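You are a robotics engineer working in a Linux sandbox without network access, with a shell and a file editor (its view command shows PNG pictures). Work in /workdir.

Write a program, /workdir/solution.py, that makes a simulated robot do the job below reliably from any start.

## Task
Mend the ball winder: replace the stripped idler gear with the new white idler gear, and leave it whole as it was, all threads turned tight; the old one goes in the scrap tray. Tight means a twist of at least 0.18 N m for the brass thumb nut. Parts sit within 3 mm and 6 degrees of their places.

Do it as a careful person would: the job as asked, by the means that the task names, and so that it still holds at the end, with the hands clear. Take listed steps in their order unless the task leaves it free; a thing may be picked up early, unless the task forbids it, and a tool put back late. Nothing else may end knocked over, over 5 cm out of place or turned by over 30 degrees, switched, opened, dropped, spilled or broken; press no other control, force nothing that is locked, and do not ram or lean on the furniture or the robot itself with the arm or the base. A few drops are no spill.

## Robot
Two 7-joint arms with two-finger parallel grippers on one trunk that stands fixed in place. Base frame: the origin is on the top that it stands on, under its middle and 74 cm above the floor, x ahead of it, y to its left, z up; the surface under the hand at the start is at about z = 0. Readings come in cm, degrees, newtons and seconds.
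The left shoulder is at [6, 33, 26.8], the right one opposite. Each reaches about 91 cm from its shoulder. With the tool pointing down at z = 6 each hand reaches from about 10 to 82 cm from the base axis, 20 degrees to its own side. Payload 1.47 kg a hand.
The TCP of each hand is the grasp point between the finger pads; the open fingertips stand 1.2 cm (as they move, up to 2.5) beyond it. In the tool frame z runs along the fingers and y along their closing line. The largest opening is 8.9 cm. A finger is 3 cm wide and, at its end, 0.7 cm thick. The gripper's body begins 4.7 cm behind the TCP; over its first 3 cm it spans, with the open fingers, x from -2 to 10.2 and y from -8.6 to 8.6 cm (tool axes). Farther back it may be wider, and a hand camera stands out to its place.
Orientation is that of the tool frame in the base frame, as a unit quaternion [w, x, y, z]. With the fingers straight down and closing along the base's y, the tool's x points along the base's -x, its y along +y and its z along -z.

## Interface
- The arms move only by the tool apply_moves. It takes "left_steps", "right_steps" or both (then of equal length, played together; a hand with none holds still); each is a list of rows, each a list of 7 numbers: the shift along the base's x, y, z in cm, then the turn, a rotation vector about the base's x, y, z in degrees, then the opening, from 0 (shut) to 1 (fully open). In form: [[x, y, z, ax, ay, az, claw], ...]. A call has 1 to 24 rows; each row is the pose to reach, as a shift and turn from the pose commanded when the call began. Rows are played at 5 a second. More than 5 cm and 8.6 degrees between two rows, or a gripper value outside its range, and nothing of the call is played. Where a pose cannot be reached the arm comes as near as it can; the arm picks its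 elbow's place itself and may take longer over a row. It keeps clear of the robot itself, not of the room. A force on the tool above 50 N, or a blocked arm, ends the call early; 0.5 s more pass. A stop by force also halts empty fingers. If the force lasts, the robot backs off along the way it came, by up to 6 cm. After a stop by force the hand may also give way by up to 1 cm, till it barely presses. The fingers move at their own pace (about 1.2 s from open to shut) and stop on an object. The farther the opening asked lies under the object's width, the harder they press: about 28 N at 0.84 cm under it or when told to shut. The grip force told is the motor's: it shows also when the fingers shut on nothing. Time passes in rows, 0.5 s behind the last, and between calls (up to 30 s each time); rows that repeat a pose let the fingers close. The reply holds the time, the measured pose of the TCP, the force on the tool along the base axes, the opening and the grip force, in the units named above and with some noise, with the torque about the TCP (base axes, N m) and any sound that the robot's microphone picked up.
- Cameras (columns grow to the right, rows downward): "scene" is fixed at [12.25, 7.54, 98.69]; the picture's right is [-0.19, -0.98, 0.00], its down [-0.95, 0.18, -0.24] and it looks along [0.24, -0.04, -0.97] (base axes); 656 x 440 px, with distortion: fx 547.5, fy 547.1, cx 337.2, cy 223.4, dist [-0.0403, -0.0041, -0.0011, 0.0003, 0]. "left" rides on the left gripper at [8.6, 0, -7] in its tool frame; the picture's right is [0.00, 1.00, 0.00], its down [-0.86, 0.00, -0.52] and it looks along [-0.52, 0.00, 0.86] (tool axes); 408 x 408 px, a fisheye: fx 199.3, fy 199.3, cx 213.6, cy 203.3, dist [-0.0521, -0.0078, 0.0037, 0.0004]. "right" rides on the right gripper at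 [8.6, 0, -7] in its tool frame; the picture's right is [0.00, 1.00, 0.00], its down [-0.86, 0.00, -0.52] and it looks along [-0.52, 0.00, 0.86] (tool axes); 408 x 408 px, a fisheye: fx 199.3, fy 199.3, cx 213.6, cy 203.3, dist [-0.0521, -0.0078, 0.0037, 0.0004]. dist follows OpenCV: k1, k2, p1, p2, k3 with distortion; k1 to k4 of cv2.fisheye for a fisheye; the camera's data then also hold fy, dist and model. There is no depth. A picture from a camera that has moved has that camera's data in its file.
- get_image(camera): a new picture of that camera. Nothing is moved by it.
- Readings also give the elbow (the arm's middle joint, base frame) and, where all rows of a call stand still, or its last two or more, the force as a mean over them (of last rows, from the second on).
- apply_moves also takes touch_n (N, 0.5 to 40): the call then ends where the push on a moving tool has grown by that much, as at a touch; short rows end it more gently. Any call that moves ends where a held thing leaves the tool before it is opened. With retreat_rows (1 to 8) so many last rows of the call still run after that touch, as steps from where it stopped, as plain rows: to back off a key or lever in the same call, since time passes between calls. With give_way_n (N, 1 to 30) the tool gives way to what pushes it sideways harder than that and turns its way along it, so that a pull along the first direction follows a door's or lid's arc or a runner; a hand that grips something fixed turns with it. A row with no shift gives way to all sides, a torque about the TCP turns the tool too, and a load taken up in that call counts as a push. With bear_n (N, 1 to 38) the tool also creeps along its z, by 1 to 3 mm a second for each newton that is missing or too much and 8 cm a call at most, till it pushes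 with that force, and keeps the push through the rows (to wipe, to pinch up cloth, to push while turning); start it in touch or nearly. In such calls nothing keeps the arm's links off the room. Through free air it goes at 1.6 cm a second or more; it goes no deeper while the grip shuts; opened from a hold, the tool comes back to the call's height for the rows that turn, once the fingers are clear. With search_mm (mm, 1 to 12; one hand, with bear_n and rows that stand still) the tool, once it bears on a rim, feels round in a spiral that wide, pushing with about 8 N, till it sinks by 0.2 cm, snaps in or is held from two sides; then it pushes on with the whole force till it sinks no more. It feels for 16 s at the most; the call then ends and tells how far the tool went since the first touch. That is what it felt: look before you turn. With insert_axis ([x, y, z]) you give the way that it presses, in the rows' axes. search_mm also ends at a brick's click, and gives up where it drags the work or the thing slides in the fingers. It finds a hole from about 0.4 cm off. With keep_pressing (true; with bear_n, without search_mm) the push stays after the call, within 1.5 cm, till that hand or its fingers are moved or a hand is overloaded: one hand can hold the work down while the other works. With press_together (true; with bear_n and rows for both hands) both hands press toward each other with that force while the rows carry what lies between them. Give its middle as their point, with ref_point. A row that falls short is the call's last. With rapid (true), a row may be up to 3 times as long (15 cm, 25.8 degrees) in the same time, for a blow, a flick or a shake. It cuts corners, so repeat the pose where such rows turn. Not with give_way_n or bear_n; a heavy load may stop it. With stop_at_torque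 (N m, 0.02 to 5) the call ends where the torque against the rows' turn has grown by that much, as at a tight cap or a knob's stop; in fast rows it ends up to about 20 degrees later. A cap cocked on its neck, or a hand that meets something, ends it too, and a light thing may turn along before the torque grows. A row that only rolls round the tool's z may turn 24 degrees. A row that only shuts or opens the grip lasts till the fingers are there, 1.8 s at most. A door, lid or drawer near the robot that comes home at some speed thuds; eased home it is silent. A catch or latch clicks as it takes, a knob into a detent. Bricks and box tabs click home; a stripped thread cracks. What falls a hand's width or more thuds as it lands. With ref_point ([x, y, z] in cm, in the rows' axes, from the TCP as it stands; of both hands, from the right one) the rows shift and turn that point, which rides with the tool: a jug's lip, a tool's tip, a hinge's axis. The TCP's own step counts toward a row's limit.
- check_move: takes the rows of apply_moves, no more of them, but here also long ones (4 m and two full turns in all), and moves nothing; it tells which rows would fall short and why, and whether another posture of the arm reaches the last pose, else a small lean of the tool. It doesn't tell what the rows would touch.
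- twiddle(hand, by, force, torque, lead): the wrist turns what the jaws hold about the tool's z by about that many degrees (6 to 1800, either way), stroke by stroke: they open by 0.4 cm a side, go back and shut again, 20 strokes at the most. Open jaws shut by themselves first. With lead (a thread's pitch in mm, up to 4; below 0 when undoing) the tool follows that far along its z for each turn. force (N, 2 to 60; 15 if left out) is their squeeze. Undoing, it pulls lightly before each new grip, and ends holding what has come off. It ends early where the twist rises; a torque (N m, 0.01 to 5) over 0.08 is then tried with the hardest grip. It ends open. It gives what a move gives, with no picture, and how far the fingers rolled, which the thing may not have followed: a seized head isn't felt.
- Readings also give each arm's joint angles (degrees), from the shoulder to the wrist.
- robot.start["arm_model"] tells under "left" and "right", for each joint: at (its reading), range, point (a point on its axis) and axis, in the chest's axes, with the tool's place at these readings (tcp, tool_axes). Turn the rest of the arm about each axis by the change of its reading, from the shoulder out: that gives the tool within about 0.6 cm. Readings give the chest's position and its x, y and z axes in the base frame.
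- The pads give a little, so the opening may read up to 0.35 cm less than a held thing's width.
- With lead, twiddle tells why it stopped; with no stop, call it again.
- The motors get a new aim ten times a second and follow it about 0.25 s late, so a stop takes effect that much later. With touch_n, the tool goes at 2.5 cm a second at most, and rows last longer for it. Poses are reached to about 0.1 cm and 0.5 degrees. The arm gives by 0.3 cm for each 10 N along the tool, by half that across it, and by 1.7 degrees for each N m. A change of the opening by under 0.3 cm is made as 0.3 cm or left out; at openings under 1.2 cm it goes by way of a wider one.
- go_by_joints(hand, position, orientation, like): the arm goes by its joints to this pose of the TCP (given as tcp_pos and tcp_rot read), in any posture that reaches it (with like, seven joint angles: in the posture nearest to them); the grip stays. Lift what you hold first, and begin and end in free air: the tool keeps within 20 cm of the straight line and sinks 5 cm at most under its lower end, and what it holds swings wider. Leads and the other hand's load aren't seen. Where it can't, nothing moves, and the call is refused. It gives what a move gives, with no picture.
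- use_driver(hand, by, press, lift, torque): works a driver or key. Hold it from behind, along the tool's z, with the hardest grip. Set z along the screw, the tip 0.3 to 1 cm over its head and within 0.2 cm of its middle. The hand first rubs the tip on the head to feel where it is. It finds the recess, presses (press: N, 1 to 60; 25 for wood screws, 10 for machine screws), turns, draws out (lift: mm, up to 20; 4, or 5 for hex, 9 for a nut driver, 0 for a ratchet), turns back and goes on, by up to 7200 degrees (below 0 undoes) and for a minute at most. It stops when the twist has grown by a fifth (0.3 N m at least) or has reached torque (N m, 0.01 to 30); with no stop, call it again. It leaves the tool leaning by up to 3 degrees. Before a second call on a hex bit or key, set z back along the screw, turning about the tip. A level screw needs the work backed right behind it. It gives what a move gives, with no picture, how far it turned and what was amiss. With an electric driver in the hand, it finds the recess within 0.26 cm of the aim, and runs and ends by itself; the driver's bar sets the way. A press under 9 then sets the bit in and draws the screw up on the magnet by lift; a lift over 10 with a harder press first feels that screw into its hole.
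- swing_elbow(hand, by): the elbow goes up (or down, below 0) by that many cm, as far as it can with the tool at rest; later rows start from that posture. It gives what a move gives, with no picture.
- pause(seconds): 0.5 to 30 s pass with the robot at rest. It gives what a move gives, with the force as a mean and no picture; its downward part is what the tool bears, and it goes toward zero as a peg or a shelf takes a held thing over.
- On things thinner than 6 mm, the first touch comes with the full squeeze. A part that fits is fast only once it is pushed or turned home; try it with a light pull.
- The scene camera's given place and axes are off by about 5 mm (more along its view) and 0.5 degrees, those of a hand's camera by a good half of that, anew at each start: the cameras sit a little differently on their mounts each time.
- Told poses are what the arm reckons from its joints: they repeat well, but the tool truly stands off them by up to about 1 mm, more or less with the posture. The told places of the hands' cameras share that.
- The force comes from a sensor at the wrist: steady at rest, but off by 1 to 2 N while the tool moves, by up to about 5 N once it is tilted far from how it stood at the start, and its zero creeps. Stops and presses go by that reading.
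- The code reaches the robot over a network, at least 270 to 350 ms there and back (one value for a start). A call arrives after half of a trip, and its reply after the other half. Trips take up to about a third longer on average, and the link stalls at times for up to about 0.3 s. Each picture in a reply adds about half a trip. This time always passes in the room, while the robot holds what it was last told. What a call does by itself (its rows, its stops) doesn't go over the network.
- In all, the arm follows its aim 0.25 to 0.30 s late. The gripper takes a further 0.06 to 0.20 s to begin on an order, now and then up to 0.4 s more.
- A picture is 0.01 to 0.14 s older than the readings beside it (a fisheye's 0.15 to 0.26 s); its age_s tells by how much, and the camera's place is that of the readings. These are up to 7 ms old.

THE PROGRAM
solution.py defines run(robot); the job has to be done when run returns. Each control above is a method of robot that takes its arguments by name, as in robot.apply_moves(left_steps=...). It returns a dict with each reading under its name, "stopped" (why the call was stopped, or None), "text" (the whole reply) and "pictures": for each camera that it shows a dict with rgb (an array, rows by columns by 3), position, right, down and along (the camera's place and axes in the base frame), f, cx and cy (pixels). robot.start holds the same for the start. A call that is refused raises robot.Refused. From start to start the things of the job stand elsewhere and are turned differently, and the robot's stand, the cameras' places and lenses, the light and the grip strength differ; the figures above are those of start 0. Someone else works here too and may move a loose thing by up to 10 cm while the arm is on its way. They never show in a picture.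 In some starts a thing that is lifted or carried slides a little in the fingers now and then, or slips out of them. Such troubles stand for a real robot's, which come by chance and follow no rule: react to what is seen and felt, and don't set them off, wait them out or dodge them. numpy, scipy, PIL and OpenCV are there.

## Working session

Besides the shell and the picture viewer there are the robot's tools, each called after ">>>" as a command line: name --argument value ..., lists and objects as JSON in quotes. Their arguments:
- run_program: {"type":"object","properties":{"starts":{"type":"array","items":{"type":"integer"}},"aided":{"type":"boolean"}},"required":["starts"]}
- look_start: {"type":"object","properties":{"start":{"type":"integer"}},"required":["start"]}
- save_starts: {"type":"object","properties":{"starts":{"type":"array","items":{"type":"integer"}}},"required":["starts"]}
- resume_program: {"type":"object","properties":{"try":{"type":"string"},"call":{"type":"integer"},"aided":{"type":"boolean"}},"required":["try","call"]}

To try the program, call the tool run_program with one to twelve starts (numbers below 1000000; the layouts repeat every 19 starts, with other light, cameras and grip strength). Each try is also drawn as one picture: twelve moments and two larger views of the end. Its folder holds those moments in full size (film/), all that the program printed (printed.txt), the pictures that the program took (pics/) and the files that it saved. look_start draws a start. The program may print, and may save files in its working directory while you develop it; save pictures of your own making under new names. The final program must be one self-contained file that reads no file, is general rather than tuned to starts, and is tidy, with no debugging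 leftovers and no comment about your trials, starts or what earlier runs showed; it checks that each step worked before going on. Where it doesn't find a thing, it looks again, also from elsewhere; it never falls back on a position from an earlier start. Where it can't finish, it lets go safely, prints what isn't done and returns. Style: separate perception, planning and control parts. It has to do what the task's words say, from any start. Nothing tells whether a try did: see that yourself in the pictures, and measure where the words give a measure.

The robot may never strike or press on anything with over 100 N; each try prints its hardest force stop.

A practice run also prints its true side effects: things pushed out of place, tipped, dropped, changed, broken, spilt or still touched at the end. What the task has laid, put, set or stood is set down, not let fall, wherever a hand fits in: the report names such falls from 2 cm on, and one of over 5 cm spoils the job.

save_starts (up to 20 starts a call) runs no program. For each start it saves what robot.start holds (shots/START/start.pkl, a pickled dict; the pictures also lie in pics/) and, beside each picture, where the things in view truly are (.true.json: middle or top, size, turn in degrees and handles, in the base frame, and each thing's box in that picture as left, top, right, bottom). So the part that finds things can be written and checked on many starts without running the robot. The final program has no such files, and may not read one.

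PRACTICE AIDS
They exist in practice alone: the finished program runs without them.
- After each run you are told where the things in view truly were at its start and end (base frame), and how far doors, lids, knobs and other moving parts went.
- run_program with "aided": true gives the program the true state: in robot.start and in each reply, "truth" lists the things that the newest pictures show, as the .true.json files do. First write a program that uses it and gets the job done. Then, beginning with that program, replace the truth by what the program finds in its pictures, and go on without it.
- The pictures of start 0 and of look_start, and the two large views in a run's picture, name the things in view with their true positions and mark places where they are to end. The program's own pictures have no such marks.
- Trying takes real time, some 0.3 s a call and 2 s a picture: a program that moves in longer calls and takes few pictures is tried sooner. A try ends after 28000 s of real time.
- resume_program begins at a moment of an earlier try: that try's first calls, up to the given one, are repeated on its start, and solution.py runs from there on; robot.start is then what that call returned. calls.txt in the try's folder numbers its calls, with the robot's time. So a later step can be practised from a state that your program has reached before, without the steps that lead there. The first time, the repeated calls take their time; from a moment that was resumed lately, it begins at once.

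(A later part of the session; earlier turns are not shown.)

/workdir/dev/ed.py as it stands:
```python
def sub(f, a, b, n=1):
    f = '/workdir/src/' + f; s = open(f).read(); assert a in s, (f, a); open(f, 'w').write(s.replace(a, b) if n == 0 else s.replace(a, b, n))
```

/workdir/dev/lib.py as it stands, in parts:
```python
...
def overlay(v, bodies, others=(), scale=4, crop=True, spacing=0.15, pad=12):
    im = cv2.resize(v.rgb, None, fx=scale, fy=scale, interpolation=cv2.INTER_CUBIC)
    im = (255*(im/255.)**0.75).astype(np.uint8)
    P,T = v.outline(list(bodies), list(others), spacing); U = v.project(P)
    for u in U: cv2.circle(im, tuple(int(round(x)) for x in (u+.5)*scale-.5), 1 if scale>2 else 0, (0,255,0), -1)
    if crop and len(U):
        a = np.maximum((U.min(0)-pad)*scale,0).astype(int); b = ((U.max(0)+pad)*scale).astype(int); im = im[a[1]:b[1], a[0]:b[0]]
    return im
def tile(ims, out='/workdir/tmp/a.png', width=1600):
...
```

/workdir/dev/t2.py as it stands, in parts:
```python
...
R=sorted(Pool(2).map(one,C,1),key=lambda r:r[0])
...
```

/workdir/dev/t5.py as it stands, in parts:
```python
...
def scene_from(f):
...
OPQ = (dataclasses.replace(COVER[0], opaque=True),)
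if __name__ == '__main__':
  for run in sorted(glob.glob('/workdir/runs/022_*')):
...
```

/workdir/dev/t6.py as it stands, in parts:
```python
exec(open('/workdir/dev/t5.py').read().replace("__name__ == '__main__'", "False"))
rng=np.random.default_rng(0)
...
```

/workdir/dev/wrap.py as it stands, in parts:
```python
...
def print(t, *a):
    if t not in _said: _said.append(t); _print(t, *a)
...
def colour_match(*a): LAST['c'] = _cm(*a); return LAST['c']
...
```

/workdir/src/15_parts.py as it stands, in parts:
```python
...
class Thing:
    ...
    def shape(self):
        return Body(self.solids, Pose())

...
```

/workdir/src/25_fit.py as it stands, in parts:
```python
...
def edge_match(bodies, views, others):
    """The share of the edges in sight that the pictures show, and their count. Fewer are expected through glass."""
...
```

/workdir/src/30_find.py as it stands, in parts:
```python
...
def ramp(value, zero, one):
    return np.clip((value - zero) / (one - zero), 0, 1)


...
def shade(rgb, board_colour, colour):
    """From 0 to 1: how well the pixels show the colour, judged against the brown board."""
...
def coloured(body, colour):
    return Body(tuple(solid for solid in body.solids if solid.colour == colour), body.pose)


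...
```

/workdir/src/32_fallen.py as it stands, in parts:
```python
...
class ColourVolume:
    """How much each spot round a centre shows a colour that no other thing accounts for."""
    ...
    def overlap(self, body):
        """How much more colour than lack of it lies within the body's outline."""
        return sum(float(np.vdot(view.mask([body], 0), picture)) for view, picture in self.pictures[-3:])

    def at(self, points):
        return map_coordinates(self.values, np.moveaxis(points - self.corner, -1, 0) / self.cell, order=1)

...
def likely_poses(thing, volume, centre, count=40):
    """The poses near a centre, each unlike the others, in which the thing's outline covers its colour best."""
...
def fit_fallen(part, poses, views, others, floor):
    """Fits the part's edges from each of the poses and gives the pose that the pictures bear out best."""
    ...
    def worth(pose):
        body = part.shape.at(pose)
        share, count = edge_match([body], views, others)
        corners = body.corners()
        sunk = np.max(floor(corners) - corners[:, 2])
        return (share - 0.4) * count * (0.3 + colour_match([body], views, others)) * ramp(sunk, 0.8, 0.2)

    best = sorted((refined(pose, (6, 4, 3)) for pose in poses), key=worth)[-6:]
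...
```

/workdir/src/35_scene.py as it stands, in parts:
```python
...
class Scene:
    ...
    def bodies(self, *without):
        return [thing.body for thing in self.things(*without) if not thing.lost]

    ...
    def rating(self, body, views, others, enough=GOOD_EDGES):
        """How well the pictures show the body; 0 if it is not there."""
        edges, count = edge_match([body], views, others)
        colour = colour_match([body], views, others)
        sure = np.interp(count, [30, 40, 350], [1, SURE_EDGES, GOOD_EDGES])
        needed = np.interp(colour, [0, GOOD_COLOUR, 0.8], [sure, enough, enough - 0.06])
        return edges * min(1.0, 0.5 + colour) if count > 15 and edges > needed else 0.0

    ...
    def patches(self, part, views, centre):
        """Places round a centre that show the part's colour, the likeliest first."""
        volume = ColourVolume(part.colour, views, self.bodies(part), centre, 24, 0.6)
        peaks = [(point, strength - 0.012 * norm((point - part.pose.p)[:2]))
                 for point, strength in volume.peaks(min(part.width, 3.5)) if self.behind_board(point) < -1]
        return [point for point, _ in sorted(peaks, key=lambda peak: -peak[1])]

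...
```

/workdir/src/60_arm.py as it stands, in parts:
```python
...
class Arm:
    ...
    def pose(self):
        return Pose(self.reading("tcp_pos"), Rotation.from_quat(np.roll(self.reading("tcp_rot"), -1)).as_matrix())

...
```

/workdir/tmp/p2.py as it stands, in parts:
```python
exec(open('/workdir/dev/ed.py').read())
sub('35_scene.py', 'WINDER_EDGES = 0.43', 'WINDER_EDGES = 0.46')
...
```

>>> run_program --starts '[1,2,5,10,37,35]' --aided true

```text
start 1: the program ran to its end; ended at 3709 s after 1547 calls; force stops 0; side effects: none; picture: runs/023_start1/film.png
truly, at the start (base frame, cm): drive gear middle [35.5, -23.8, 4.2], turned -90.0 degrees; cone pinion middle [35.5, -32.2, 4.2], turned -90.0 degrees; white idler gear middle [39.5, -48.2, 2.0], turned 156.0 degrees; gear cover middle [35.5, -28.0, 4.6], turned -90.0 degrees; brass thumb nut middle [35.5, -17.8, 6.2], turned -90.0 degrees; brass thumb nut middle [35.5, -38.2, 6.2], turned -90.0 degrees; winder crank middle [34.1, -23.8, 8.1], turned -90.0 degrees; winding cone middle [35.5, -32.2, 10.1], turned -90.0 degrees; stripped idler gear middle [35.5, -29.0, 3.7], turned -90.0 degrees; scrap tray top [44.5, -58.0, 1.3], turned -90.0 degrees; scrap tray middle [44.5, -58.0, 1.9], turned -90.0 degrees; ball winder base middle [35.5, -28.0, 4.0], turned -90.0 degrees; brown project board middle [38.5, -28.0, 0.5], turned -90.0 degrees; winder leaflet middle [67.5, -28.0, 13.3], turned -90.0 degrees
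truly, at the end (base frame, cm): drive gear middle [35.6, -23.8, 4.2], turned -90.0 degrees; cone pinion middle [35.6, -32.2, 4.2], turned -90.0 degrees; white idler gear middle [43.1, -44.9, 2.0], turned 64.0 degrees; gear cover middle [47.5, -28.1, 1.7], turned -90.0 degrees; brass thumb nut middle [37.5, -6.0, 1.7], turned 68.0 degrees; brass thumb nut middle [43.8, -9.1, 1.7], turned 84.0 degrees; winder crank middle [28.5, -10.9, 3.3], turned -56.0 degrees; winding cone middle [31.5, -54.0, 5.3], turned -67.0 degrees; stripped idler gear middle [25.6, -22.1, 2.0], turned -79.0 degrees; scrap tray top [44.5, -58.0, 1.3], turned -90.0 degrees; scrap tray middle [44.5, -58.0, 1.9], turned -90.0 degrees; brown project board middle [38.5, -28.0, 0.5], turned -90.0 degrees; ball winder base middle [35.6, -28.0, 4.0], turned -90.0 degrees; winder leaflet middle [67.5, -28.0, 13.3], turned -90.0 degrees; yellow jumper middle [36.2, 33.6, 2.8], its own corners (two of the hem, then the upper outer ends) [[45.9, 32.3, 1.0], [27.7, 24.6, 0.8], [31.6, 32.0, 0.8], [35.7, 39.0, 0.9]], the middle of its top edge [37.7, 26.8, 0.6], 20% lying open; canvas basket middle [36.0, 33.4, 3.5], turned -90.0 degrees
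While drop nut by the cone 0: the fingers missed the nut by the cone
While drop nut by the cone 0: the nut by the cone slipped out of the fingers
While drop nut by the cone 1: the nut by the cone slipped out of the fingers
While drop stripped gear 0: the hand cannot reach its aim
time 3708.4 calls 1547

start 2: the program ran to its end; ended at 2060 s after 899 calls; force stops 0; side effects: none; picture: runs/023_start2/film.png
truly, at the start (base frame, cm): drive gear middle [35.5, 16.2, 4.2], turned -90.0 degrees; cone pinion middle [35.5, 7.8, 4.2], turned -90.0 degrees; white idler gear middle [36.9, -9.0, 2.0], turned 178.0 degrees; gear cover middle [35.5, 12.0, 4.6], turned -90.0 degrees; brass thumb nut middle [35.5, 22.2, 6.2], turned -90.0 degrees; brass thumb nut middle [35.5, 1.8, 6.2], turned -90.0 degrees; winder crank middle [34.1, 16.2, 8.1], turned -90.0 degrees; winding cone middle [35.5, 7.8, 10.1], turned -90.0 degrees; stripped idler gear middle [35.5, 11.0, 3.7], turned -90.0 degrees; scrap tray top [44.5, -18.0, 1.3], turned -90.0 degrees; scrap tray middle [44.5, -18.0, 1.9], turned -90.0 degrees; ball winder base middle [35.5, 12.0, 4.0], turned -90.0 degrees; brown project board middle [38.5, 12.0, 0.5], turned -90.0 degrees; winder leaflet middle [67.5, 12.0, 13.3], turned -90.0 degrees
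truly, at the end (base frame, cm): cone pinion middle [35.5, 7.9, 4.2], turned -90.0 degrees; white idler gear middle [34.4, -11.0, 2.0], turned -140.0 degrees; gear cover middle [30.6, 43.4, 1.7], turned -76.0 degrees; brass thumb nut middle [44.4, 31.0, 1.7], turned 75.0 degrees; brass thumb nut middle [30.5, -4.8, 1.7], turned 149.0 degrees; winder crank middle [40.2, 44.0, 3.3], turned -89.0 degrees; stripped idler gear middle [46.6, 12.1, 2.0], turned -45.0 degrees; scrap tray top [44.5, -18.0, 1.3], turned -90.0 degrees; scrap tray middle [44.5, -18.0, 1.9], turned -90.0 degrees; ball winder base middle [35.5, 12.0, 4.0], turned -90.0 degrees; brown project board middle [38.5, 12.0, 0.5], turned -90.0 degrees; winder leaflet middle [67.5, 12.0, 13.3], turned -90.0 degrees
While drop nut by the cone 1: the fingers do not get round the nut by the cone
time 2059.6 calls 899

start 5: the program ran to its end; ended at 1585 s after 709 calls; force stops 0; side effects: none; picture: runs/023_start5/film.png
truly, at the start (base frame, cm): drive gear middle [35.5, 16.2, 4.2], turned -90.0 degrees; cone pinion middle [35.5, 7.8, 4.2], turned -90.0 degrees; white idler gear middle [45.3, 9.0, 2.0], turned -95.0 degrees; gear cover middle [35.5, 12.0, 4.6], turned -90.0 degrees; brass thumb nut middle [35.5, 22.2, 6.2], turned -90.0 degrees; brass thumb nut middle [35.5, 1.8, 6.2], turned -90.0 degrees; winder crank middle [34.1, 16.2, 8.1], turned -90.0 degrees; winding cone middle [35.5, 7.8, 10.1], turned -90.0 degrees; stripped idler gear middle [35.5, 11.0, 3.7], turned -90.0 degrees; scrap tray top [44.5, -18.0, 1.3], turned -90.0 degrees; ball winder base middle [35.5, 12.0, 4.0], turned -90.0 degrees; brown project board middle [38.5, 12.0, 0.5], turned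 -90.0 degrees; scrap tray middle [44.5, -18.0, 1.9], turned -90.0 degrees; winder leaflet middle [68.0, 7.1, 13.3], turned -90.0 degrees
truly, at the end (base frame, cm): drive gear middle [35.5, 16.3, 4.2], turned -90.0 degrees; cone pinion middle [35.5, 7.9, 4.2], turned -90.0 degrees; white idler gear middle [45.5, 9.9, 2.0], turned 2.0 degrees; gear cover middle [42.6, 35.0, 1.7], turned -17.0 degrees; brass thumb nut middle [25.4, 10.0, 1.7], turned -46.0 degrees; brass thumb nut middle [37.5, -5.1, 1.7], turned 103.0 degrees; winder crank middle [25.3, 17.3, 3.3], turned 150.0 degrees; winding cone middle [27.8, 30.2, 5.3], turned -69.0 degrees; stripped idler gear middle [26.7, -3.9, 2.0], turned -136.0 degrees; scrap tray top [44.5, -18.0, 1.3], turned -90.0 degrees; brown project board middle [38.5, 12.1, 0.5], turned -90.0 degrees; ball winder base middle [35.5, 12.1, 4.0], turned -90.0 degrees; winder leaflet middle [68.0, 7.1, 13.3], turned -90.0 degrees; scrap tray middle [44.5, -18.0, 1.9], turned -90.0 degrees
time 1583.8 calls 709

start 10: the program ran to its end; ended at 1381 s after 650 calls; force stops 0; side effects: none; picture: runs/023_start10/film.png
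truly, at the start (base frame, cm): drive gear middle [30.5, -28.8, 4.2], turned -90.0 degrees; cone pinion middle [30.5, -37.2, 4.2], turned -90.0 degrees; white idler gear middle [38.3, -50.7, 2.0], turned 88.0 degrees; gear cover middle [30.5, -33.0, 4.6], turned -90.0 degrees; brass thumb nut middle [30.5, -22.8, 6.2], turned -90.0 degrees; brass thumb nut middle [30.5, -43.2, 6.2], turned -90.0 degrees; winder crank middle [29.1, -28.8, 8.1], turned -90.0 degrees; winding cone middle [30.5, -37.2, 10.1], turned -90.0 degrees; stripped idler gear middle [30.5, -34.0, 3.7], turned -90.0 degrees; scrap tray top [39.5, -63.0, 1.3], turned -90.0 degrees; winder leaflet middle [62.6, -32.3, 13.3], turned -90.0 degrees; scrap tray middle [39.5, -63.0, 1.9], turned -90.0 degrees; ball winder base middle [30.5, -33.0, 4.0], turned -90.0 degrees; brown project board middle [33.5, -33.0, 0.5], turned -90.0 degrees
truly, at the end (base frame, cm): drive gear middle [30.5, -28.7, 4.2], turned -90.0 degrees; cone pinion middle [30.5, -37.1, 4.2], turned -90.0 degrees; white idler gear middle [38.6, -49.7, 2.0], turned 7.0 degrees; gear cover middle [41.4, -32.8, 1.7], turned 89.0 degrees; brass thumb nut middle [39.4, -12.9, 1.7], turned -51.0 degrees; brass thumb nut middle [31.6, -48.9, 1.7], turned 156.0 degrees; winder crank middle [21.1, -18.2, 3.3], turned -84.0 degrees; winding cone middle [27.7, -65.1, 5.3], turned 138.0 degrees; stripped idler gear middle [24.4, -49.9, 2.0], turned 144.0 degrees; scrap tray top [39.5, -63.0, 1.3], turned -90.0 degrees; scrap tray middle [39.5, -63.0, 1.9], turned -90.0 degrees; brown project board middle [33.5, -33.0, 0.5], turned -90.0 degrees; ball winder base middle [30.5, -32.9, 4.0], turned -90.0 degrees; winder leaflet middle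 [62.6, -32.3, 13.3], turned -90.0 degrees; yellow jumper middle [31.2, 28.6, 2.8], its own corners (two of the hem, then the upper outer ends) [[40.9, 27.3, 1.0], [22.7, 19.6, 0.8], [26.6, 27.0, 0.8], [30.7, 34.0, 0.9]], the middle of its top edge [32.7, 21.8, 0.6], 20% lying open; canvas basket middle [31.0, 28.4, 3.5], turned -90.0 degrees
While drop crank 0: the hand cannot reach its aim
time 1380.1 calls 650

start 37: the program ran to its end; ended at 167 s after 77 calls; force stops 0; side effects: none; picture: runs/023_start37/film.png
truly, at the start (base frame, cm): drive gear middle [30.5, 11.2, 4.2], turned -90.0 degrees; cone pinion middle [30.5, 2.8, 4.2], turned -90.0 degrees; white idler gear middle [39.3, 0.6, 2.0], turned 171.0 degrees; gear cover middle [30.5, 7.0, 4.6], turned -90.0 degrees; brass thumb nut middle [30.5, 17.2, 6.2], turned -90.0 degrees; brass thumb nut middle [30.5, -3.2, 6.2], turned -90.0 degrees; winder crank middle [29.1, 11.2, 8.1], turned -90.0 degrees; winding cone middle [30.5, 2.8, 10.1], turned -90.0 degrees; stripped idler gear middle [30.5, 6.0, 3.7], turned -90.0 degrees; scrap tray top [29.9, -19.4, 1.3], turned 165.0 degrees; scrap tray middle [29.9, -19.4, 1.9], turned 165.0 degrees; ball winder base middle [30.5, 7.0, 4.0], turned -90.0 degrees; brown project board middle [33.5, 7.0, 0.5], turned -90.0 degrees; winder leaflet middle [62.8, 8.2, 13.3], turned -90.0 degrees
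truly, at the end (base frame, cm): drive gear middle [30.5, 11.2, 4.2], turned -90.0 degrees; cone pinion middle [30.5, 2.8, 4.2], turned -90.0 degrees; white idler gear middle [39.3, 0.6, 2.0], turned 171.0 degrees; gear cover middle [30.5, 7.0, 4.6], turned -90.0 degrees; brass thumb nut middle [30.5, 17.2, 6.2], turned -90.0 degrees; brass thumb nut middle [30.5, -3.2, 6.2], turned -90.0 degrees; winder crank middle [29.1, 11.2, 8.1], turned -90.0 degrees; winding cone middle [16.7, -4.1, 3.0], turned -68.0 degrees; stripped idler gear middle [30.5, 6.0, 3.7], turned -90.0 degrees; scrap tray top [29.9, -19.4, 1.3], turned 165.0 degrees; scrap tray middle [29.9, -19.4, 1.9], turned 165.0 degrees; ball winder base middle [30.5, 7.0, 4.0], turned -90.0 degrees; brown project board middle [33.5, 7.0, 0.5], turned -90.0 degrees
While drop cone 0: the hand cannot reach its aim
FAILED drop cone 0
time 166.4 calls 77

start 35: the program ran to its end; ended at 1787 s after 825 calls; force stops 0; side effects: none; picture: runs/023_start35/film.png
truly, at the start (base frame, cm): drive gear middle [35.5, 16.2, 4.2], turned -90.0 degrees; cone pinion middle [35.5, 7.8, 4.2], turned -90.0 degrees; white idler gear middle [42.2, -4.5, 2.0], turned -36.0 degrees; gear cover middle [35.5, 12.0, 4.6], turned -90.0 degrees; brass thumb nut middle [35.5, 22.2, 6.2], turned -90.0 degrees; brass thumb nut middle [35.5, 1.8, 6.2], turned -90.0 degrees; winder crank middle [34.1, 16.2, 8.1], turned -90.0 degrees; winding cone middle [35.5, 7.8, 10.1], turned -90.0 degrees; stripped idler gear middle [35.5, 11.0, 3.7], turned -90.0 degrees; scrap tray top [44.5, -18.0, 1.3], turned -90.0 degrees; scrap tray middle [44.5, -18.0, 1.9], turned -90.0 degrees; ball winder base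 middle [35.5, 12.0, 4.0], turned -90.0 degrees; brown project board middle [38.5, 12.0, 0.5], turned -90.0 degrees; winder leaflet middle [67.9, 13.9, 13.3], turned -90.0 degrees
truly, at the end (base frame, cm): drive gear middle [35.5, 16.2, 4.2], turned -90.0 degrees; cone pinion middle [35.5, 7.8, 4.2], turned -90.0 degrees; white idler gear middle [41.1, -4.6, 2.0], turned 7.0 degrees; gear cover middle [46.4, 12.1, 1.7], turned -90.0 degrees; brass thumb nut middle [40.4, 28.0, 1.7], turned 109.0 degrees; brass thumb nut middle [26.5, -9.0, 1.7], turned -131.0 degrees; winder crank middle [28.4, 29.2, 3.3], turned 144.0 degrees; winding cone middle [37.5, 36.0, 5.3], turned -159.0 degrees; stripped idler gear middle [25.5, 8.9, 2.0], turned -88.0 degrees; scrap tray top [44.5, -18.0, 1.3], turned -90.0 degrees; scrap tray middle [44.5, -18.0, 1.9], turned -90.0 degrees; ball winder base middle [35.5, 12.0, 4.0], turned -90.0 degrees; brown project board middle [38.5, 12.0, 0.5], turned -90.0 degrees; winder leaflet middle [67.9, 13.9, 13.3], turned -90.0 degrees
While drop cover 0: the fingers cannot get at the cover where it lay
time 1786.4 calls 825
```

```bash
cd /workdir; grep -v settle runs/023_start37/log.txt | awk '/drop cone 0/{f=1} f' | cut -c1-330 | head -90
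```

```text
== drop cone 0
#14 l t=36 12 [  0.28  22.52  -1.4   -0.09   0.09 -94.77   0.57]  p=[30.39  2.83 17.1 ] f=-90.2 tl=0.3 F=[ 0.6  0.2 -0.1] T=0.01 o=5.07 j7=-7 
#15 l t=38 swing_elbow  {'hand': 'left', 'by': 25} p=[30.39  2.88 17.06] f=-90.2 tl=0.2 F=[-0.1  0.  -0.2] T=0.00 o=5.07 j7=-31 left hand out of reach, approached as far as the arm can: row 1
#16 picture
   follow_winder winder -> True [30.42  7.01  0.9 ] err=[-0.08  0.01 -0.05] dyaw=-0.1 tilt=0.0/0 e=0.89/807 cpu=0.4
#17 l t=40 1 [ 0.02 -0.07  0.    0.16 -0.    0.02  0.57]  p=[30.4   2.78 17.09] f=-90.2 tl=0.2 F=[-0.1  0.  -0.2] T=0.00 o=5.07 j7=-31 
#18 l t=43 9 [ 0.01  0.03 -4.09  0.16 -0.    0.02  0.57] {'touch_n': 4.0} p=[30.43  2.86 12.92] f=-90.0 tl=0.3 F=[-0.1 -0.1  0. ] T=0.00 o=5.07 j7=-33 
#19 picture
   follow_winder winder -> True [30.36  7.02  0.9 ] err=[-0.14  0.02 -0.05] dyaw=-0.1 tilt=0.0/0 e=0.85/555 cpu=0.4
#20 l t=45 1 [-0.08 -0.04  0.08 -0.32  0.   -0.1   0.57]  p=[30.36  2.75 13.08] f=-90.0 tl=0.2 F=[ 0.   0.1 -0.2] T=0.01 o=5.07 j7=-33 
#21 l t=47 2 [0. 0. 0. 0. 0. 0. 0.]  p=[30.47  2.79 13.09] f=-90.0 tl=0.3 F=[2.8 0.2 0. ] T=0.01 o=3.44 j7=-33 
#22 l t=49 7 [0.  0.  1.8 0.  0.  0.  0. ] {'touch_n': 14} p=[30.38  2.79 14.84] f=-90.0 tl=0.2 F=[-0.2  0.  -0.5] T=0.00 o=3.44 j7=-32 heard: pop
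#23 l t=50 1 [0.   0.   0.49 0.   0.   0.   0.  ]  p=[30.36  2.83 15.31] f=-90.1 tl=0.2 F=[-0.1 -0.1 -0.7] T=0.01 o=3.44 j7=-31 
#24 l t=52 3 [-4.66 -4.55  0.02  0.16  0.03 22.44  0.  ]  p=[25.66 -1.79 15.32] f=-67.4 tl=0.4 F=[-0.1 -0.1 -0.3] T=0.01 o=3.44 j7=-2 
#25 l t=54 5 [  0.04   0.07  -0.26 -34.89 -14.2   -0.29   0.  ]  p=[25.72 -1.67 15.1 ] f=-68.0 tl=37.8 F=[0.  0.6 0.3] T=-0.03 o=3.44 j7=9 
  DROP cone [27.25 -5.88  9.22] 37.38039588924089
#26 l t=56 2 [0. 0. 0. 0. 0. 0. 1.]  p=[25.75 -1.68 15.08] f=-68.0 tl=37.7 F=[0.1 0.7 0.5] T=-0.03 o=8.83 j7=9 
  > find_fallen left ['cone', '']
#27 l t=57 3 [0.   0.   3.42 0.   0.   0.   1.  ]  p=[25.71 -1.66 18.52] f=-68.0 tl=37.7 F=[0.2 0.8 0.7] T=-0.05 o=8.83 j7=9 
#28 l t=59 5 [ 0.    0.    0.   35.02 13.95 -0.06  1.  ]  p=[25.7  -1.77 18.56] f=-68.0 tl=0.3 F=[-0.1  0.  -0.2] T=0.00 o=8.83 j7=-1 
#29 l t=63 16 [  1.55  -4.11  -0.06  -0.11  -0.39 126.64   1.  ]  p=[27.31 -5.81 18.53] f=58.9 tl=0.4 F=[0.1 0.  0.1] T=0.01 o=8.83 j7=122 
#30 picture
#31 l t=68 16 [  -0.06   -0.07   -0.03   -0.29    0.33 -120.27    1.  ]  p=[27.2  -5.85 18.42] f=-61.7 tl=0.1 F=[-0.1  0.1  0. ] T=0.00 o=8.83 j7=1 
#32 picture
#33 l t=72 15 [   0.05   -0.03    0.08   -0.     -0.14 -119.66    1.  ]  p=[27.27 -5.92 18.48] f=178.5 tl=0.2 F=[-0.1 -0.1 -0.1] T=0.01 o=8.83 j7=-119 
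#34 picture
   patches cone -> [array([14.65, -4.08,  3.  ]), array([46.45, -6.48,  9.6 ]), array([  9.25, -25.68,   4.2 ])] [27.25 -5.88  0.9 ] err=[9.58 0.68 1.35] dyaw=0.0 tilt=37.5/106 e=0.85/555 cpu=1.6
#35 l t=77 5 [-10.62   1.84  -6.13  -0.13  -0.1  -15.39   1.  ]  p=[16.58 -4.07 12.44] f=163.2 tl=0.5 F=[ 0.  -0.1 -0.1] T=0.01 o=8.83 j7=-118 
#36 picture
#37 l t=81 15 [  0.07  -0.01  -0.09  -0.52   0.24 119.92   1.  ]  p=[16.68 -4.08 12.32] f=-76.8 tl=0.1 F=[-0.1 -0.1 -0.2] T=0.00 o=8.83 j7=2 
#38 picture
#39 l t=86 15 [ -0.03  -0.     0.03  -0.05   0.13 119.89   1.  ]  p=[16.67 -4.08 12.28] f=43.1 tl=0.1 F=[ 0.   0.1 -0.2] T=0.00 o=8.83 j7=122 
#40 picture
   locate cone -> False [27.25 -5.88  0.9 ] err=[9.58 0.68 1.35] dyaw=0.0 tilt=37.5/106 e=0.21/655 cpu=11.7
#41 l t=100 8 [21.78 -2.4   6.67 -0.07  0.09 31.34  1.  ]  p=[38.51 -6.53 18.99] f=74.3 tl=0.4 F=[ 0.2 -0.1 -0.2] T=0.01 o=8.83 j7=117 
#42 picture
#43 l t=103 5 [0.   0.   6.25 0.   0.   0.   1.  ]  p=[38.44 -6.43 25.26] f=74.2 tl=0.3 F=[ 0.1 -0.1 -0.2] T=0.00 o=8.83 j7=119 
#44 l t=107 15 [  -1.99   -0.05   -0.02   -0.36   -0.15 -118.46    1.  ]  p=[36.46 -6.56 25.22] f=-44.0 tl=0.1 F=[ 0.2  0.  -0.3] T=0.00 o=8.83 j7=6 
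#45 l t=108 5 [-0.01  0.08 -6.27  0.04  0.11 -0.26  1.  ]  p=[36.46 -6.45 18.96] f=-44.4 tl=0.5 F=[ 0.1  0.  -0.1] T=0.01 o=8.83 j7=3 
#46 picture
#47 l t=113 15 [   7.99   -0.03   -0.01   -0.55   -0.08 -119.9     1.  ]  p=[44.46 -6.53 18.97] f=-164.4 tl=0.4 F=[ 0.1 -0.3 -0.4] T=0.00 o=8.83 j7=-126 
#48 picture
   locate cone -> False [27.25 -5.88  0.9 ] err=[9.58 0.68 1.35] dyaw=0.0 tilt=37.5/106 e=0.46/627 cpu=11.5
#49 l t=128 10 [-25.21  -9.15  -5.42  -0.17  -0.32 -35.41   1.  ]  p=[ 19.25 -15.58  13.55] f=160.5 tl=0.0 F=[ 0.3  0.2 -0.4] T=0.01 o=8.83 j7=-131 
#50 picture
#51 l t=131 15 [ -0.    -0.1    0.     0.     0.   112.62   1.  ]  p=[ 19.29 -15.64  13.57] f=-150.8 tl=0.1 F=[ 0.  -0.1 -0.4] T=0.00 o=8.83 j7=-85 left hand out of reach, approached as far as the arm can: row 7 (row 7: the arm would meet the other arm; short by 0.0 cm and 4.0 degrees)
#52 picture
#53 l t=132 20 [ -0.04  -0.04  -0.02   0.14   0.01 159.98   1.  ]  p=[ 19.28 -15.65  13.57] f=-150.9 tl=0.1 F=[ 0.1 -0.1 -0.4] T=0.00 o=8.83 j7=-86 left hand out of reach, approached as far as the arm can: row 1 (row 1: the arm would meet the other arm; short by 0.0 cm and 8.0 degrees)
#54 picture
   locate cone -> False [27.25 -5.88  0.9 ] err=[9.58 0.68 1.35] dyaw=0.0 tilt=37.5/106 e=0.46/431 cpu=8.5
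  > find_fallen left ['cone', '']
#55 l t=142 4 [0.   0.   4.93 0.   0.   0.   1.  ]  p=[ 19.28 -15.65  13.57] f=-150.9 tl=0.1 F=[ 0.1  0.  -0.4] T=0.00 o=8.83 j7=-86 left hand out of reach, approached as far as the arm can: row 1 (row 1: the arm would meet the other arm; short by 1.2 cm and 0.0 degrees)
!! SETBACK the hand cannot reach its aim
#56 l t=144 10 [ 0.    0.   14.43  0.    0.    0.    1.  ]  p=[ 19.28 -15.65  13.57] f=-150.9 tl=0.1 F=[ 0.2  0.1 -0.4] T=0.01 o=8.83 j7=-86 left hand out of reach, approached as far as the arm can: row 1 (row 1: the arm would meet the other arm; short by 1.4 cm and 0.0 degrees)
== drop cone 0
  > find_fallen left ['cone', '']
#57 l t=145 4 [0.   0.   4.93 0.   0.   0.   1.  ]  p=[ 19.28 -15.65  13.57] f=-150.9 tl=0.1 F=[ 0.2  0.  -0.4] T=0.01 o=8.83 j7=-86 left hand out of reach, approached as far as the arm can: row 1 (row 1: the arm would meet the other arm; short by 1.2 cm and 0.0 degrees)
!! SETBACK the hand cannot reach its aim
#58 l t=146 10 [ 0.    0.   14.43  0.    0.    0.    1.  ]  p=[ 19.28 -15.65  13.57] f=-150.9 tl=0.1 F=[ 0.2 -0.1 -0.5] T=0.01 o=8.83 j7=-86 left hand out of reach, approached as far as the arm can: row 1 (row 1: the arm would meet the other arm; short by 1.4 cm and 0.0 degrees)
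== drop cone 0
  > find_fallen left ['cone', '']
#59 l t=147 4 [0.   0.   4.93 0.   0.   0.   1.  ]  p=[ 19.28 -15.65  13.57] f=-150.9 tl=0.1 F=[ 0.1  0.  -0.4] T=0.00 o=8.83 j7=-86 left hand out of reach, approached as far as the arm can: row 1 (row 1: the arm would meet the other arm; short by 1.2 cm and 0.0 degrees)
!! SETBACK the hand cannot reach its aim
#60 l t=148 10 [ 0.    0.   14.43  0.    0.    0.    1.  ]  p=[ 19.28 -15.65  13.57] f=-150.9 tl=0.1 F=[ 0.3  0.  -0.4] T=0.00 o=8.83 j7=-86 left hand out of reach, approached as far as the arm can: row 1 (row 1: the arm would meet the other arm; short by 1.4 cm and 0.0 degrees)
== drop cone 0
  > find_fallen left ['cone', '']
#61 l t=149 4 [0.   0.   4.93 0.   0.   0.   1.  ]  p=[ 19.28 -15.65  13.57] f=-150.9 tl=0.1 F=[ 0.3  0.1 -0.4] T=0.01 o=8.83 j7=-86 left hand out of reach, approached as far as the arm can: row 1 (row 1: the arm would meet the other arm; short by 1.2 cm and 0.0 degrees)
!! SETBACK the hand cannot reach its aim
#62 l t=150 10 [ 0.    0.   14.43  0.    0.    0.    1.  ]  p=[ 19.28 -15.65  13.57] f=-150.9 tl=0.1 F=[ 0.3 -0.1 -0.4] T=0.01 o=8.83 j7=-86 left hand out of reach, approached as far as the arm can: row 1 (row 1: the arm would meet the other arm; short by 1.4 cm and 0.0 degrees)
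== drop cone 0
  > find_fallen left ['cone', '']
#63 l t=151 4 [0.   0.   4.93 0.   0.   0.   1.  ]  p=[ 19.27 -15.65  13.57] f=-150.9 tl=0.1 F=[ 0.3  0.  -0.4] T=0.00 o=8.83 j7=-86 left hand out of reach, approached as far as the arm can: row 1 (row 1: the arm would meet the other arm; short by 1.2 cm and 0.0 degrees)
!! SETBACK the hand cannot reach its aim
#64 l t=152 10 [ 0.    0.   14.43  0.    0.    0.    1.  ]  p=[ 19.28 -15.65  13.57] f=-150.9 tl=0.1 F=[ 0.2  0.  -0.5] T=0.01 o=8.83 j7=-86 left hand out of reach, approached as far as the arm can: row 1 (row 1: the arm would meet the other arm; short by 1.4 cm and 0.0 degrees)
== drop cone 0
  > find_fallen left ['cone', '']
#65 l t=153 4 [0.   0.   4.93 0.   0.   0.   1.  ]  p=[ 19.28 -15.65  13.57] f=-150.9 tl=0.1 F=[ 0.2  0.1 -0.4] T=0.01 o=8.83 j7=-86 left hand out of reach, approached as far as the arm can: row 1 (row 1: the arm would meet the other arm; short by 1.2 cm and 0.0 degrees)
!! SETBACK the hand cannot reach its aim
#66 l t=155 10 [ 0.    0.   14.43  0.    0.    0.    1.  ]  p=[ 19.27 -15.65  13.57] f=-150.9 tl=0.1 F=[ 0.3  0.  -0.4] T=0.01 o=8.83 j7=-86 left hand out of reach, approached as far as the arm can: row 1 (row 1: the arm would meet the other arm; short by 1.4 cm and 0.0 degrees)
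== drop cone 0
  > find_fallen left ['cone', '']
#67 l t=156 4 [0.   0.   4.93 0.   0.   0.   1.  ]  p=[ 19.28 -15.65  13.57] f=-150.9 tl=0.1 F=[ 0.1  0.  -0.4] T=0.01 o=8.83 j7=-86 left hand out of reach, approached as far as the arm can: row 1 (row 1: the arm would meet the other arm; short by 1.2 cm and 0.0 degrees)
!! SETBACK the hand cannot reach its aim
#68 l t=157 10 [ 0.    0.   14.43  0.    0.    0.    1.  ]  p=[ 19.28 -15.65  13.57] f=-150.9 tl=0.1 F=[ 0.2 -0.1 -0.4] T=0.00 o=8.83 j7=-86 left hand out of reach, approached as far as the arm can: row 1 (row 1: the arm would meet the other arm; short by 1.4 cm and 0.0 degrees)
== drop cone 0
  > find_fallen left ['cone', '']
#69 l t=158 4 [0.   0.   4.93 0.   0.   0.   1.  ]  p=[ 19.28 -15.65  13.57] f=-150.9 tl=0.1 F=[ 0.2  0.  -0.5] T=0.01 o=8.83 j7=-86 left hand out of reach, approached as far as the arm can: row 1 (row 1: the arm would meet the other arm; short by 1.2 cm and 0.0 degrees)
!! SETBACK the hand cannot reach its aim
#70 l t=159 10 [ 0.    0.   14.43  0.    0.    0.    1.  ]  p=[ 19.28 -15.65  13.57] f=-150.9 tl=0.1 F=[ 0.2  0.  -0.4] T=0.01 o=8.83 j7=-86 left hand out of reach, approached as far as the arm can: row 1 (row 1: the arm would meet the other arm; short by 1.4 cm and 0.0 degrees)
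== drop cone 0
```

View /workdir/runs/023_start37/film.png

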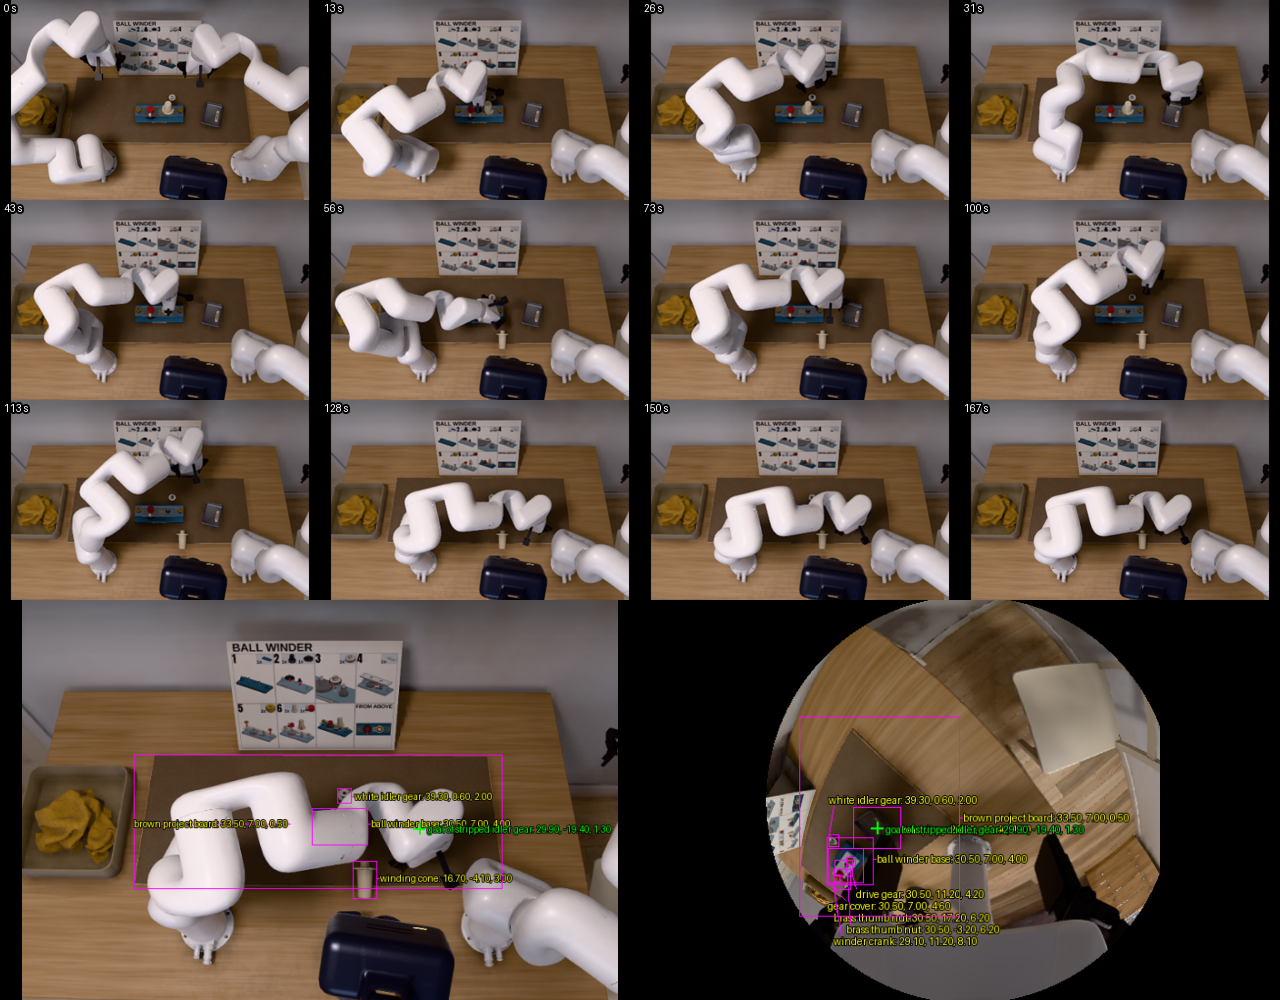

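```bash
cd /workdir && cat > dev/t7.py <<'EOF'
exec(open('/workdir/dev/t5.py').read().replace("__name__ == '__main__'", "False"))
run='/workdir/runs/023_start37'
L=[scene_from(f'{run}/p{n:04d}.pkl') for n in (30,32,34,36,38,40)]
sc=L[-1][0]; V=[l[1] for l in L]; part=sc.cone
print([t for t in V[-1].truth if 'cone' in t['name']][-1])
patch=sc.patches(part,V[:3],part.pose.p)[0]; print(patch)
others=sc.bodies(part); vol=ColourVolume(part.colour,V,others,patch,8,.25)
poses=likely_poses(part,vol,patch); pose=fit_fallen(part,poses,V[3:],others,sc.floor)
print(pose.p,pose.tilt,edge_match([part.shape.at(pose)],V[3:],others),colour_match([part.shape.at(pose)],V[3:],others))
for p in poses[:6]: print(p.p,p.R[:,2])
tile([overlay(v,[part.shape.at(pose)],others,scale=1.3,crop=False,spacing=.3) for v in V[3:]]+[cv2.resize((255*np.dstack([shade(v.image,v.board_colour,'cream')]*3)).astype(np.uint8),None,fx=1.3,fy=1.3) for v in V[3:]])
EOF
python3 dev/t7.py
```

```text
{'name': 'winding cone', 'centre': [16.7, -4.1, 3.0], 'size': [5.8, 5.8, 8.7], 'yaw': -68.0, 'tilt': 106, 'foot_top_z': [-2.1, 8.1]}
[14.65 -4.08  3.  ]
[20.72 -4.13  4.26] 107.5212663500699 (np.float64(0.6981303780827608), 628) 0.640657901763916
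[20.31 -3.5   2.5 ] [-1.   -0.08  0.01]
[20.07 -3.88  5.54] [-0.87  0.   -0.5 ]
[20.18 -3.97  0.27] [-0.87  0.    0.5 ]
[19.92 -3.16  4.6 ] [-0.93 -0.12 -0.36]
[20.5  -1.69  1.95] [-0.9  -0.41  0.16]
[11.41 -4.29  2.96] [1. 0. 0.]
```

View /workdir/tmp/a.png

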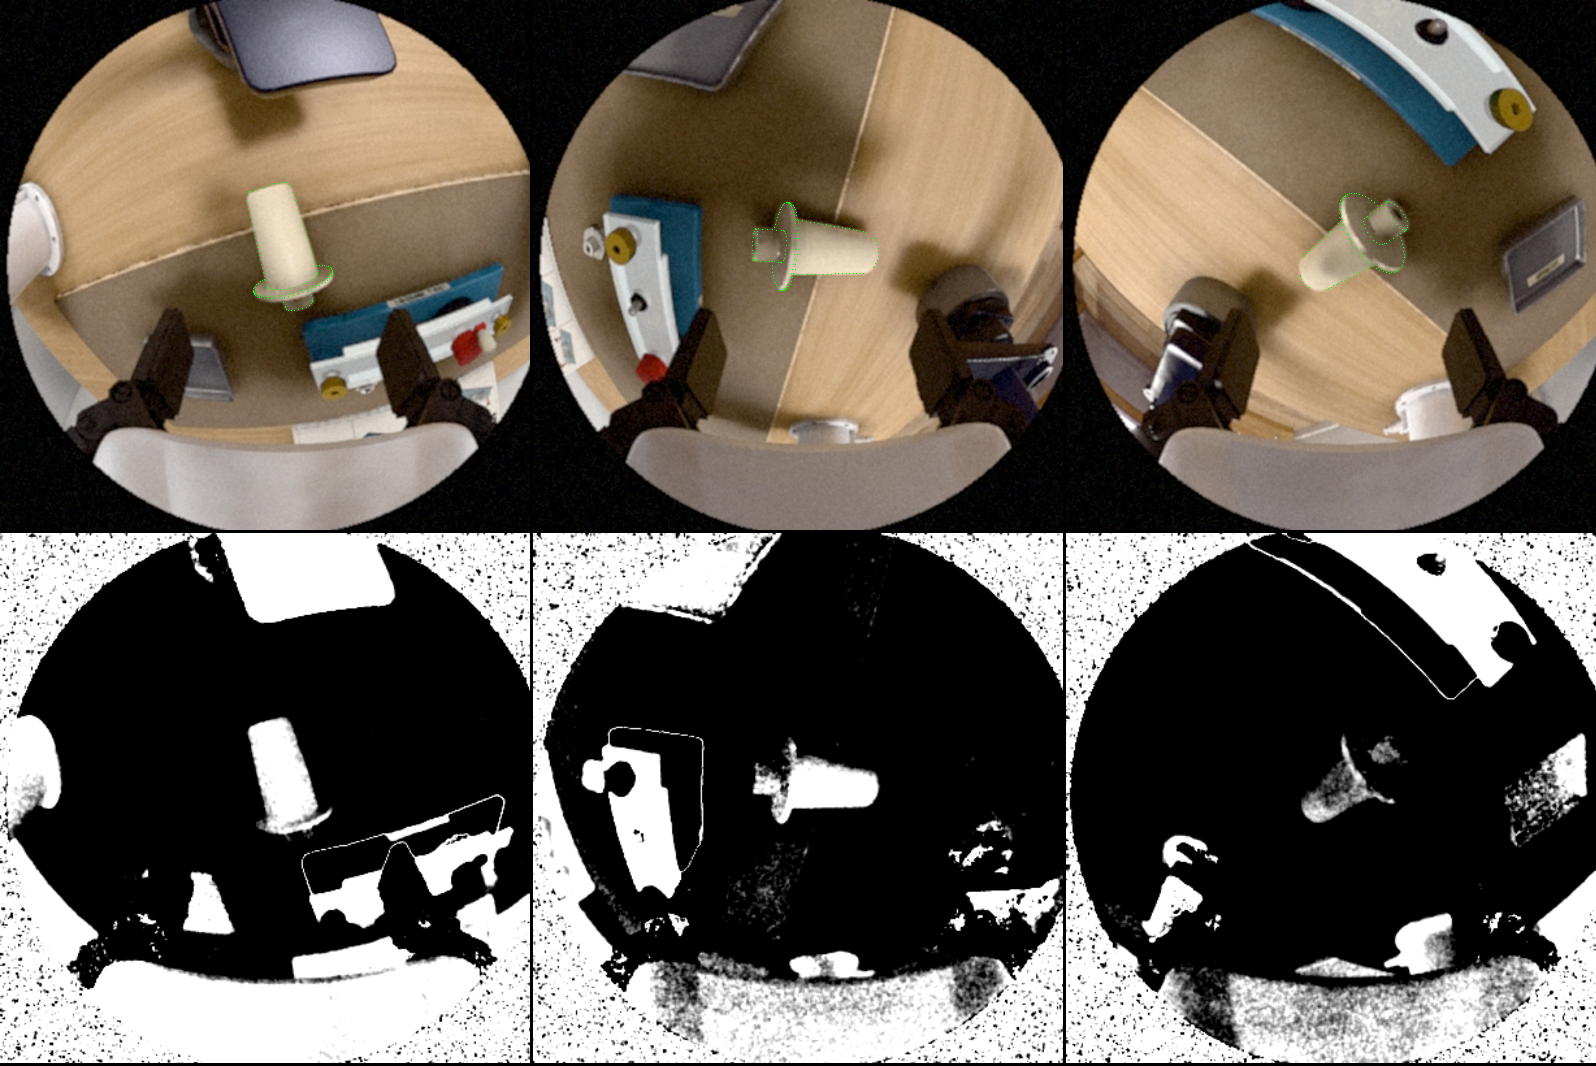

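```bash
cd /workdir && cat > dev/t8.py <<'EOF'
exec(open('/workdir/dev/t5.py').read().replace("__name__ == '__main__'", "False"))
run='/workdir/runs/023_start37'
L=[scene_from(f'{run}/p{n:04d}.pkl') for n in (30,32,34,36,38,40)]
sc=L[-1][0]; V=[l[1] for l in L]; part=sc.cone
patch=sc.patches(part,V[:3],part.pose.p)[0]
others=sc.bodies(part); vol=ColourVolume(part.colour,V,others,patch,8,.25)
_rng=np.random.default_rng
for seed in range(6):
    np.random.default_rng=lambda s: _rng(seed)
    t=time.time(); poses=likely_poses(part,vol,patch); t1=time.time(); pose=fit_fallen(part,poses,V[3:],others,sc.floor)
    print(seed,pose.p,pose.R[:,2],'%.2f %d'%edge_match([part.shape.at(pose)],V[3:],others),'%.2f'%colour_match([part.shape.at(pose)],V[3:],others), '%.0f %.0f'%(vol.overlap(coloured(part.shape,'cream').at(pose)),vol.overlap(coloured(part.shape,'cream').at(poses[0]))), '%.1f %.1f'%(t1-t,time.time()-t1))
EOF
python3 dev/t8.py; grep -h "locate" runs/023_*/log.txt | grep -c True; grep "locate" runs/023_*/log.txt | grep False | cut -c1-200; cat dev/t2.py | head -40
```

```text
0 [20.72 -4.13  4.26] [-0.95  0.01 -0.3 ] 0.70 628 0.64 2203 1877 0.1 5.1
1 [20.81 -4.14  4.19] [-0.96  0.02 -0.28] 0.74 630 0.64 2241 2076 0.1 5.2
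2 [20.73 -4.17  3.75] [-0.99  0.03 -0.14] 0.55 655 0.64 2226 1797 0.1 5.1
3 [20.81 -4.14  4.2 ] [-0.96  0.02 -0.28] 0.75 631 0.64 2240 1980 0.1 5.3
4 [20.78 -4.14  4.23] [-0.96  0.01 -0.29] 0.74 629 0.64 2233 1926 0.1 5.0
5 [20.81 -4.14  4.19] [-0.96  0.02 -0.28] 0.75 632 0.64 2232 2012 0.1 5.1
114
runs/023_start2/log.txt:   locate cone -> False [34.82  1.57  0.9 ] err=[ 15.35 -22.66   2.35] dyaw=0.0 tilt=30.5/102 e=0.40/638 cpu=11.5
runs/023_start2/log.txt:   locate cone -> False [34.82  1.57  0.9 ] err=[ 15.35 -22.66   2.35] dyaw=0.0 tilt=30.5/102 e=0.41/633 cpu=11.2
runs/023_start2/log.txt:   locate cone -> False [34.82  1.57  0.9 ] err=[ 15.35 -22.66   2.35] dyaw=0.0 tilt=30.5/102 e=0.41/305 cpu=10.1
runs/023_start2/log.txt:   locate cone -> False [34.82  1.57  0.9 ] err=[ 15.35 -22.66   2.35] dyaw=0.0 tilt=30.5/102 e=0.44/626 cpu=8.8
runs/023_start2/log.txt:   locate cone -> False [34.82  1.57  0.9 ] err=[ 15.35 -22.66   2.35] dyaw=0.0 tilt=30.5/102 e=0.27/426 cpu=10.0
runs/023_start2/log.txt:   locate cone -> False [34.82  1.57  0.9 ] err=[ 15.35 -22.66   2.35] dyaw=0.0 tilt=30.5/102 e=0.38/667 cpu=11.9
runs/023_start2/log.txt:   locate cone -> False [34.82  1.57  0.9 ] err=[ 15.35 -22.66   2.35] dyaw=0.0 tilt=30.5/102 e=0.32/421 cpu=9.7
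runs/023_start2/log.txt:   locate crank -> False [47.54 43.97  1.3 ] err=[ 6.85 -2.42  0.4 ] dyaw=-21.1 tilt=0.9/0 e=0.10/345 cpu=11.9
runs/023_start35/log.txt:   locate cone -> False [37.61 35.98  0.9 ] err=[ 0.41  0.08 -0.05] dyaw=0.0 tilt=0.0/0 e=0.53/617 cpu=10.9
runs/023_start37/log.txt:   locate cone -> False [27.25 -5.88  0.9 ] err=[9.58 0.68 1.35] dyaw=0.0 tilt=37.5/106 e=0.21/655 cpu=11.7
runs/023_start37/log.txt:   locate cone -> False [27.25 -5.88  0.9 ] err=[9.58 0.68 1.35] dyaw=0.0 tilt=37.5/106 e=0.46/627 cpu=11.5
runs/023_start37/log.txt:   locate cone -> False [27.25 -5.88  0.9 ] err=[9.58 0.68 1.35] dyaw=0.0 tilt=37.5/106 e=0.46/431 cpu=8.5
exec(open('/workdir/dev/drops.py').read())
from multiprocessing import Pool
MID={'con':[0,0,4.35],'cra':[-1.4,0,2.4],'cov':[0,0,.8],'nut':[0,0,.8],'whi':[0,0,1.05]}
def one(c):
    sc=scene_of(c['wide'][0]); part=next(p for p in sc.parts if p.name==rename(c['name']))
    W=views_of(c['wide'],sc); N=views_of(c['near'],sc); t0=time.time()
    for p in sc.parts: p.lost = p is part or (not p.seated and p.pose.p[2]<0.85)
    tr=np.array(c['truth']['centre'])
    P=sc.patches(part,W,c['drop'])
    rank=next((i for i,p in enumerate(P) if norm(p-tr)<(9 if part is sc.cover else 3.5)),None)
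    ok=sc.locate(part,P[rank] if rank is not None else tr,W,N); pose=part.pose; b=part.body; others=sc.bodies(part)
    e,n=edge_match([b],N,others)
    txt=f"{c['run'][5:]} {c['name'][:3]} r{rank} {ok} t={c['truth']['tilt']}/{pose.tilt:.0f} err={norm(pose(MID[c['name'][:3]])-tr):.2f} e={e:.2f} {time.time()-t0:.0f}s"
    good = ok and abs(pose.tilt-c['truth']['tilt'])<9 and rank==0
    return c['name'][:3], txt, good, (c, pose.p, pose.R)
C=[c for c in cases() if len(sys.argv)<2 or c['name'][:3] in sys.argv[1:]]
R=sorted(Pool(2).map(one,C,1),key=lambda r:r[0])
print(sum(r[2] for r in R), len(R)); [print(r[1]) for r in R if not r[2]]
if len(sys.argv)<2: pickle.dump([r[3] for r in R if r[2]], open('/workdir/tmp/fallen.pkl','wb'))
```

```bash
cd /workdir && cat > tmp/p3.py <<'EOF'
exec(open('/workdir/dev/ed.py').read())
sub('32_fallen.py', '''        return (share - 0.4) * count * (0.3 + colour_match([body], views, others)) * ramp(sunk, 0.8, 0.2)
''', '''        colour = colour_match([body], views, others)
        return max(share - 0.4, 0.1 * share) * count * (0.3 + colour) * ramp(sunk, 0.8, 0.2)
''')
EOF
python3 tmp/p3.py; python3 dev/t8.py; timeout 560 python3 dev/t2.py con cra
```

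```text
0 [20.72 -4.13  4.26] [-0.95  0.01 -0.3 ] 0.70 628 0.64 2203 1877 0.1 4.2
1 [20.81 -4.14  4.19] [-0.96  0.02 -0.28] 0.74 630 0.64 2241 2076 0.1 4.0
2 [20.73 -4.17  3.75] [-0.99  0.03 -0.14] 0.55 655 0.64 2226 1797 0.1 4.0
3 [20.81 -4.14  4.2 ] [-0.96  0.02 -0.28] 0.75 631 0.64 2240 1980 0.1 4.2
4 [20.78 -4.14  4.23] [-0.96  0.01 -0.29] 0.74 629 0.64 2233 1926 0.1 4.5
5 [20.81 -4.14  4.19] [-0.96  0.02 -0.28] 0.75 632 0.64 2232 2012 0.1 4.2
13 13
```

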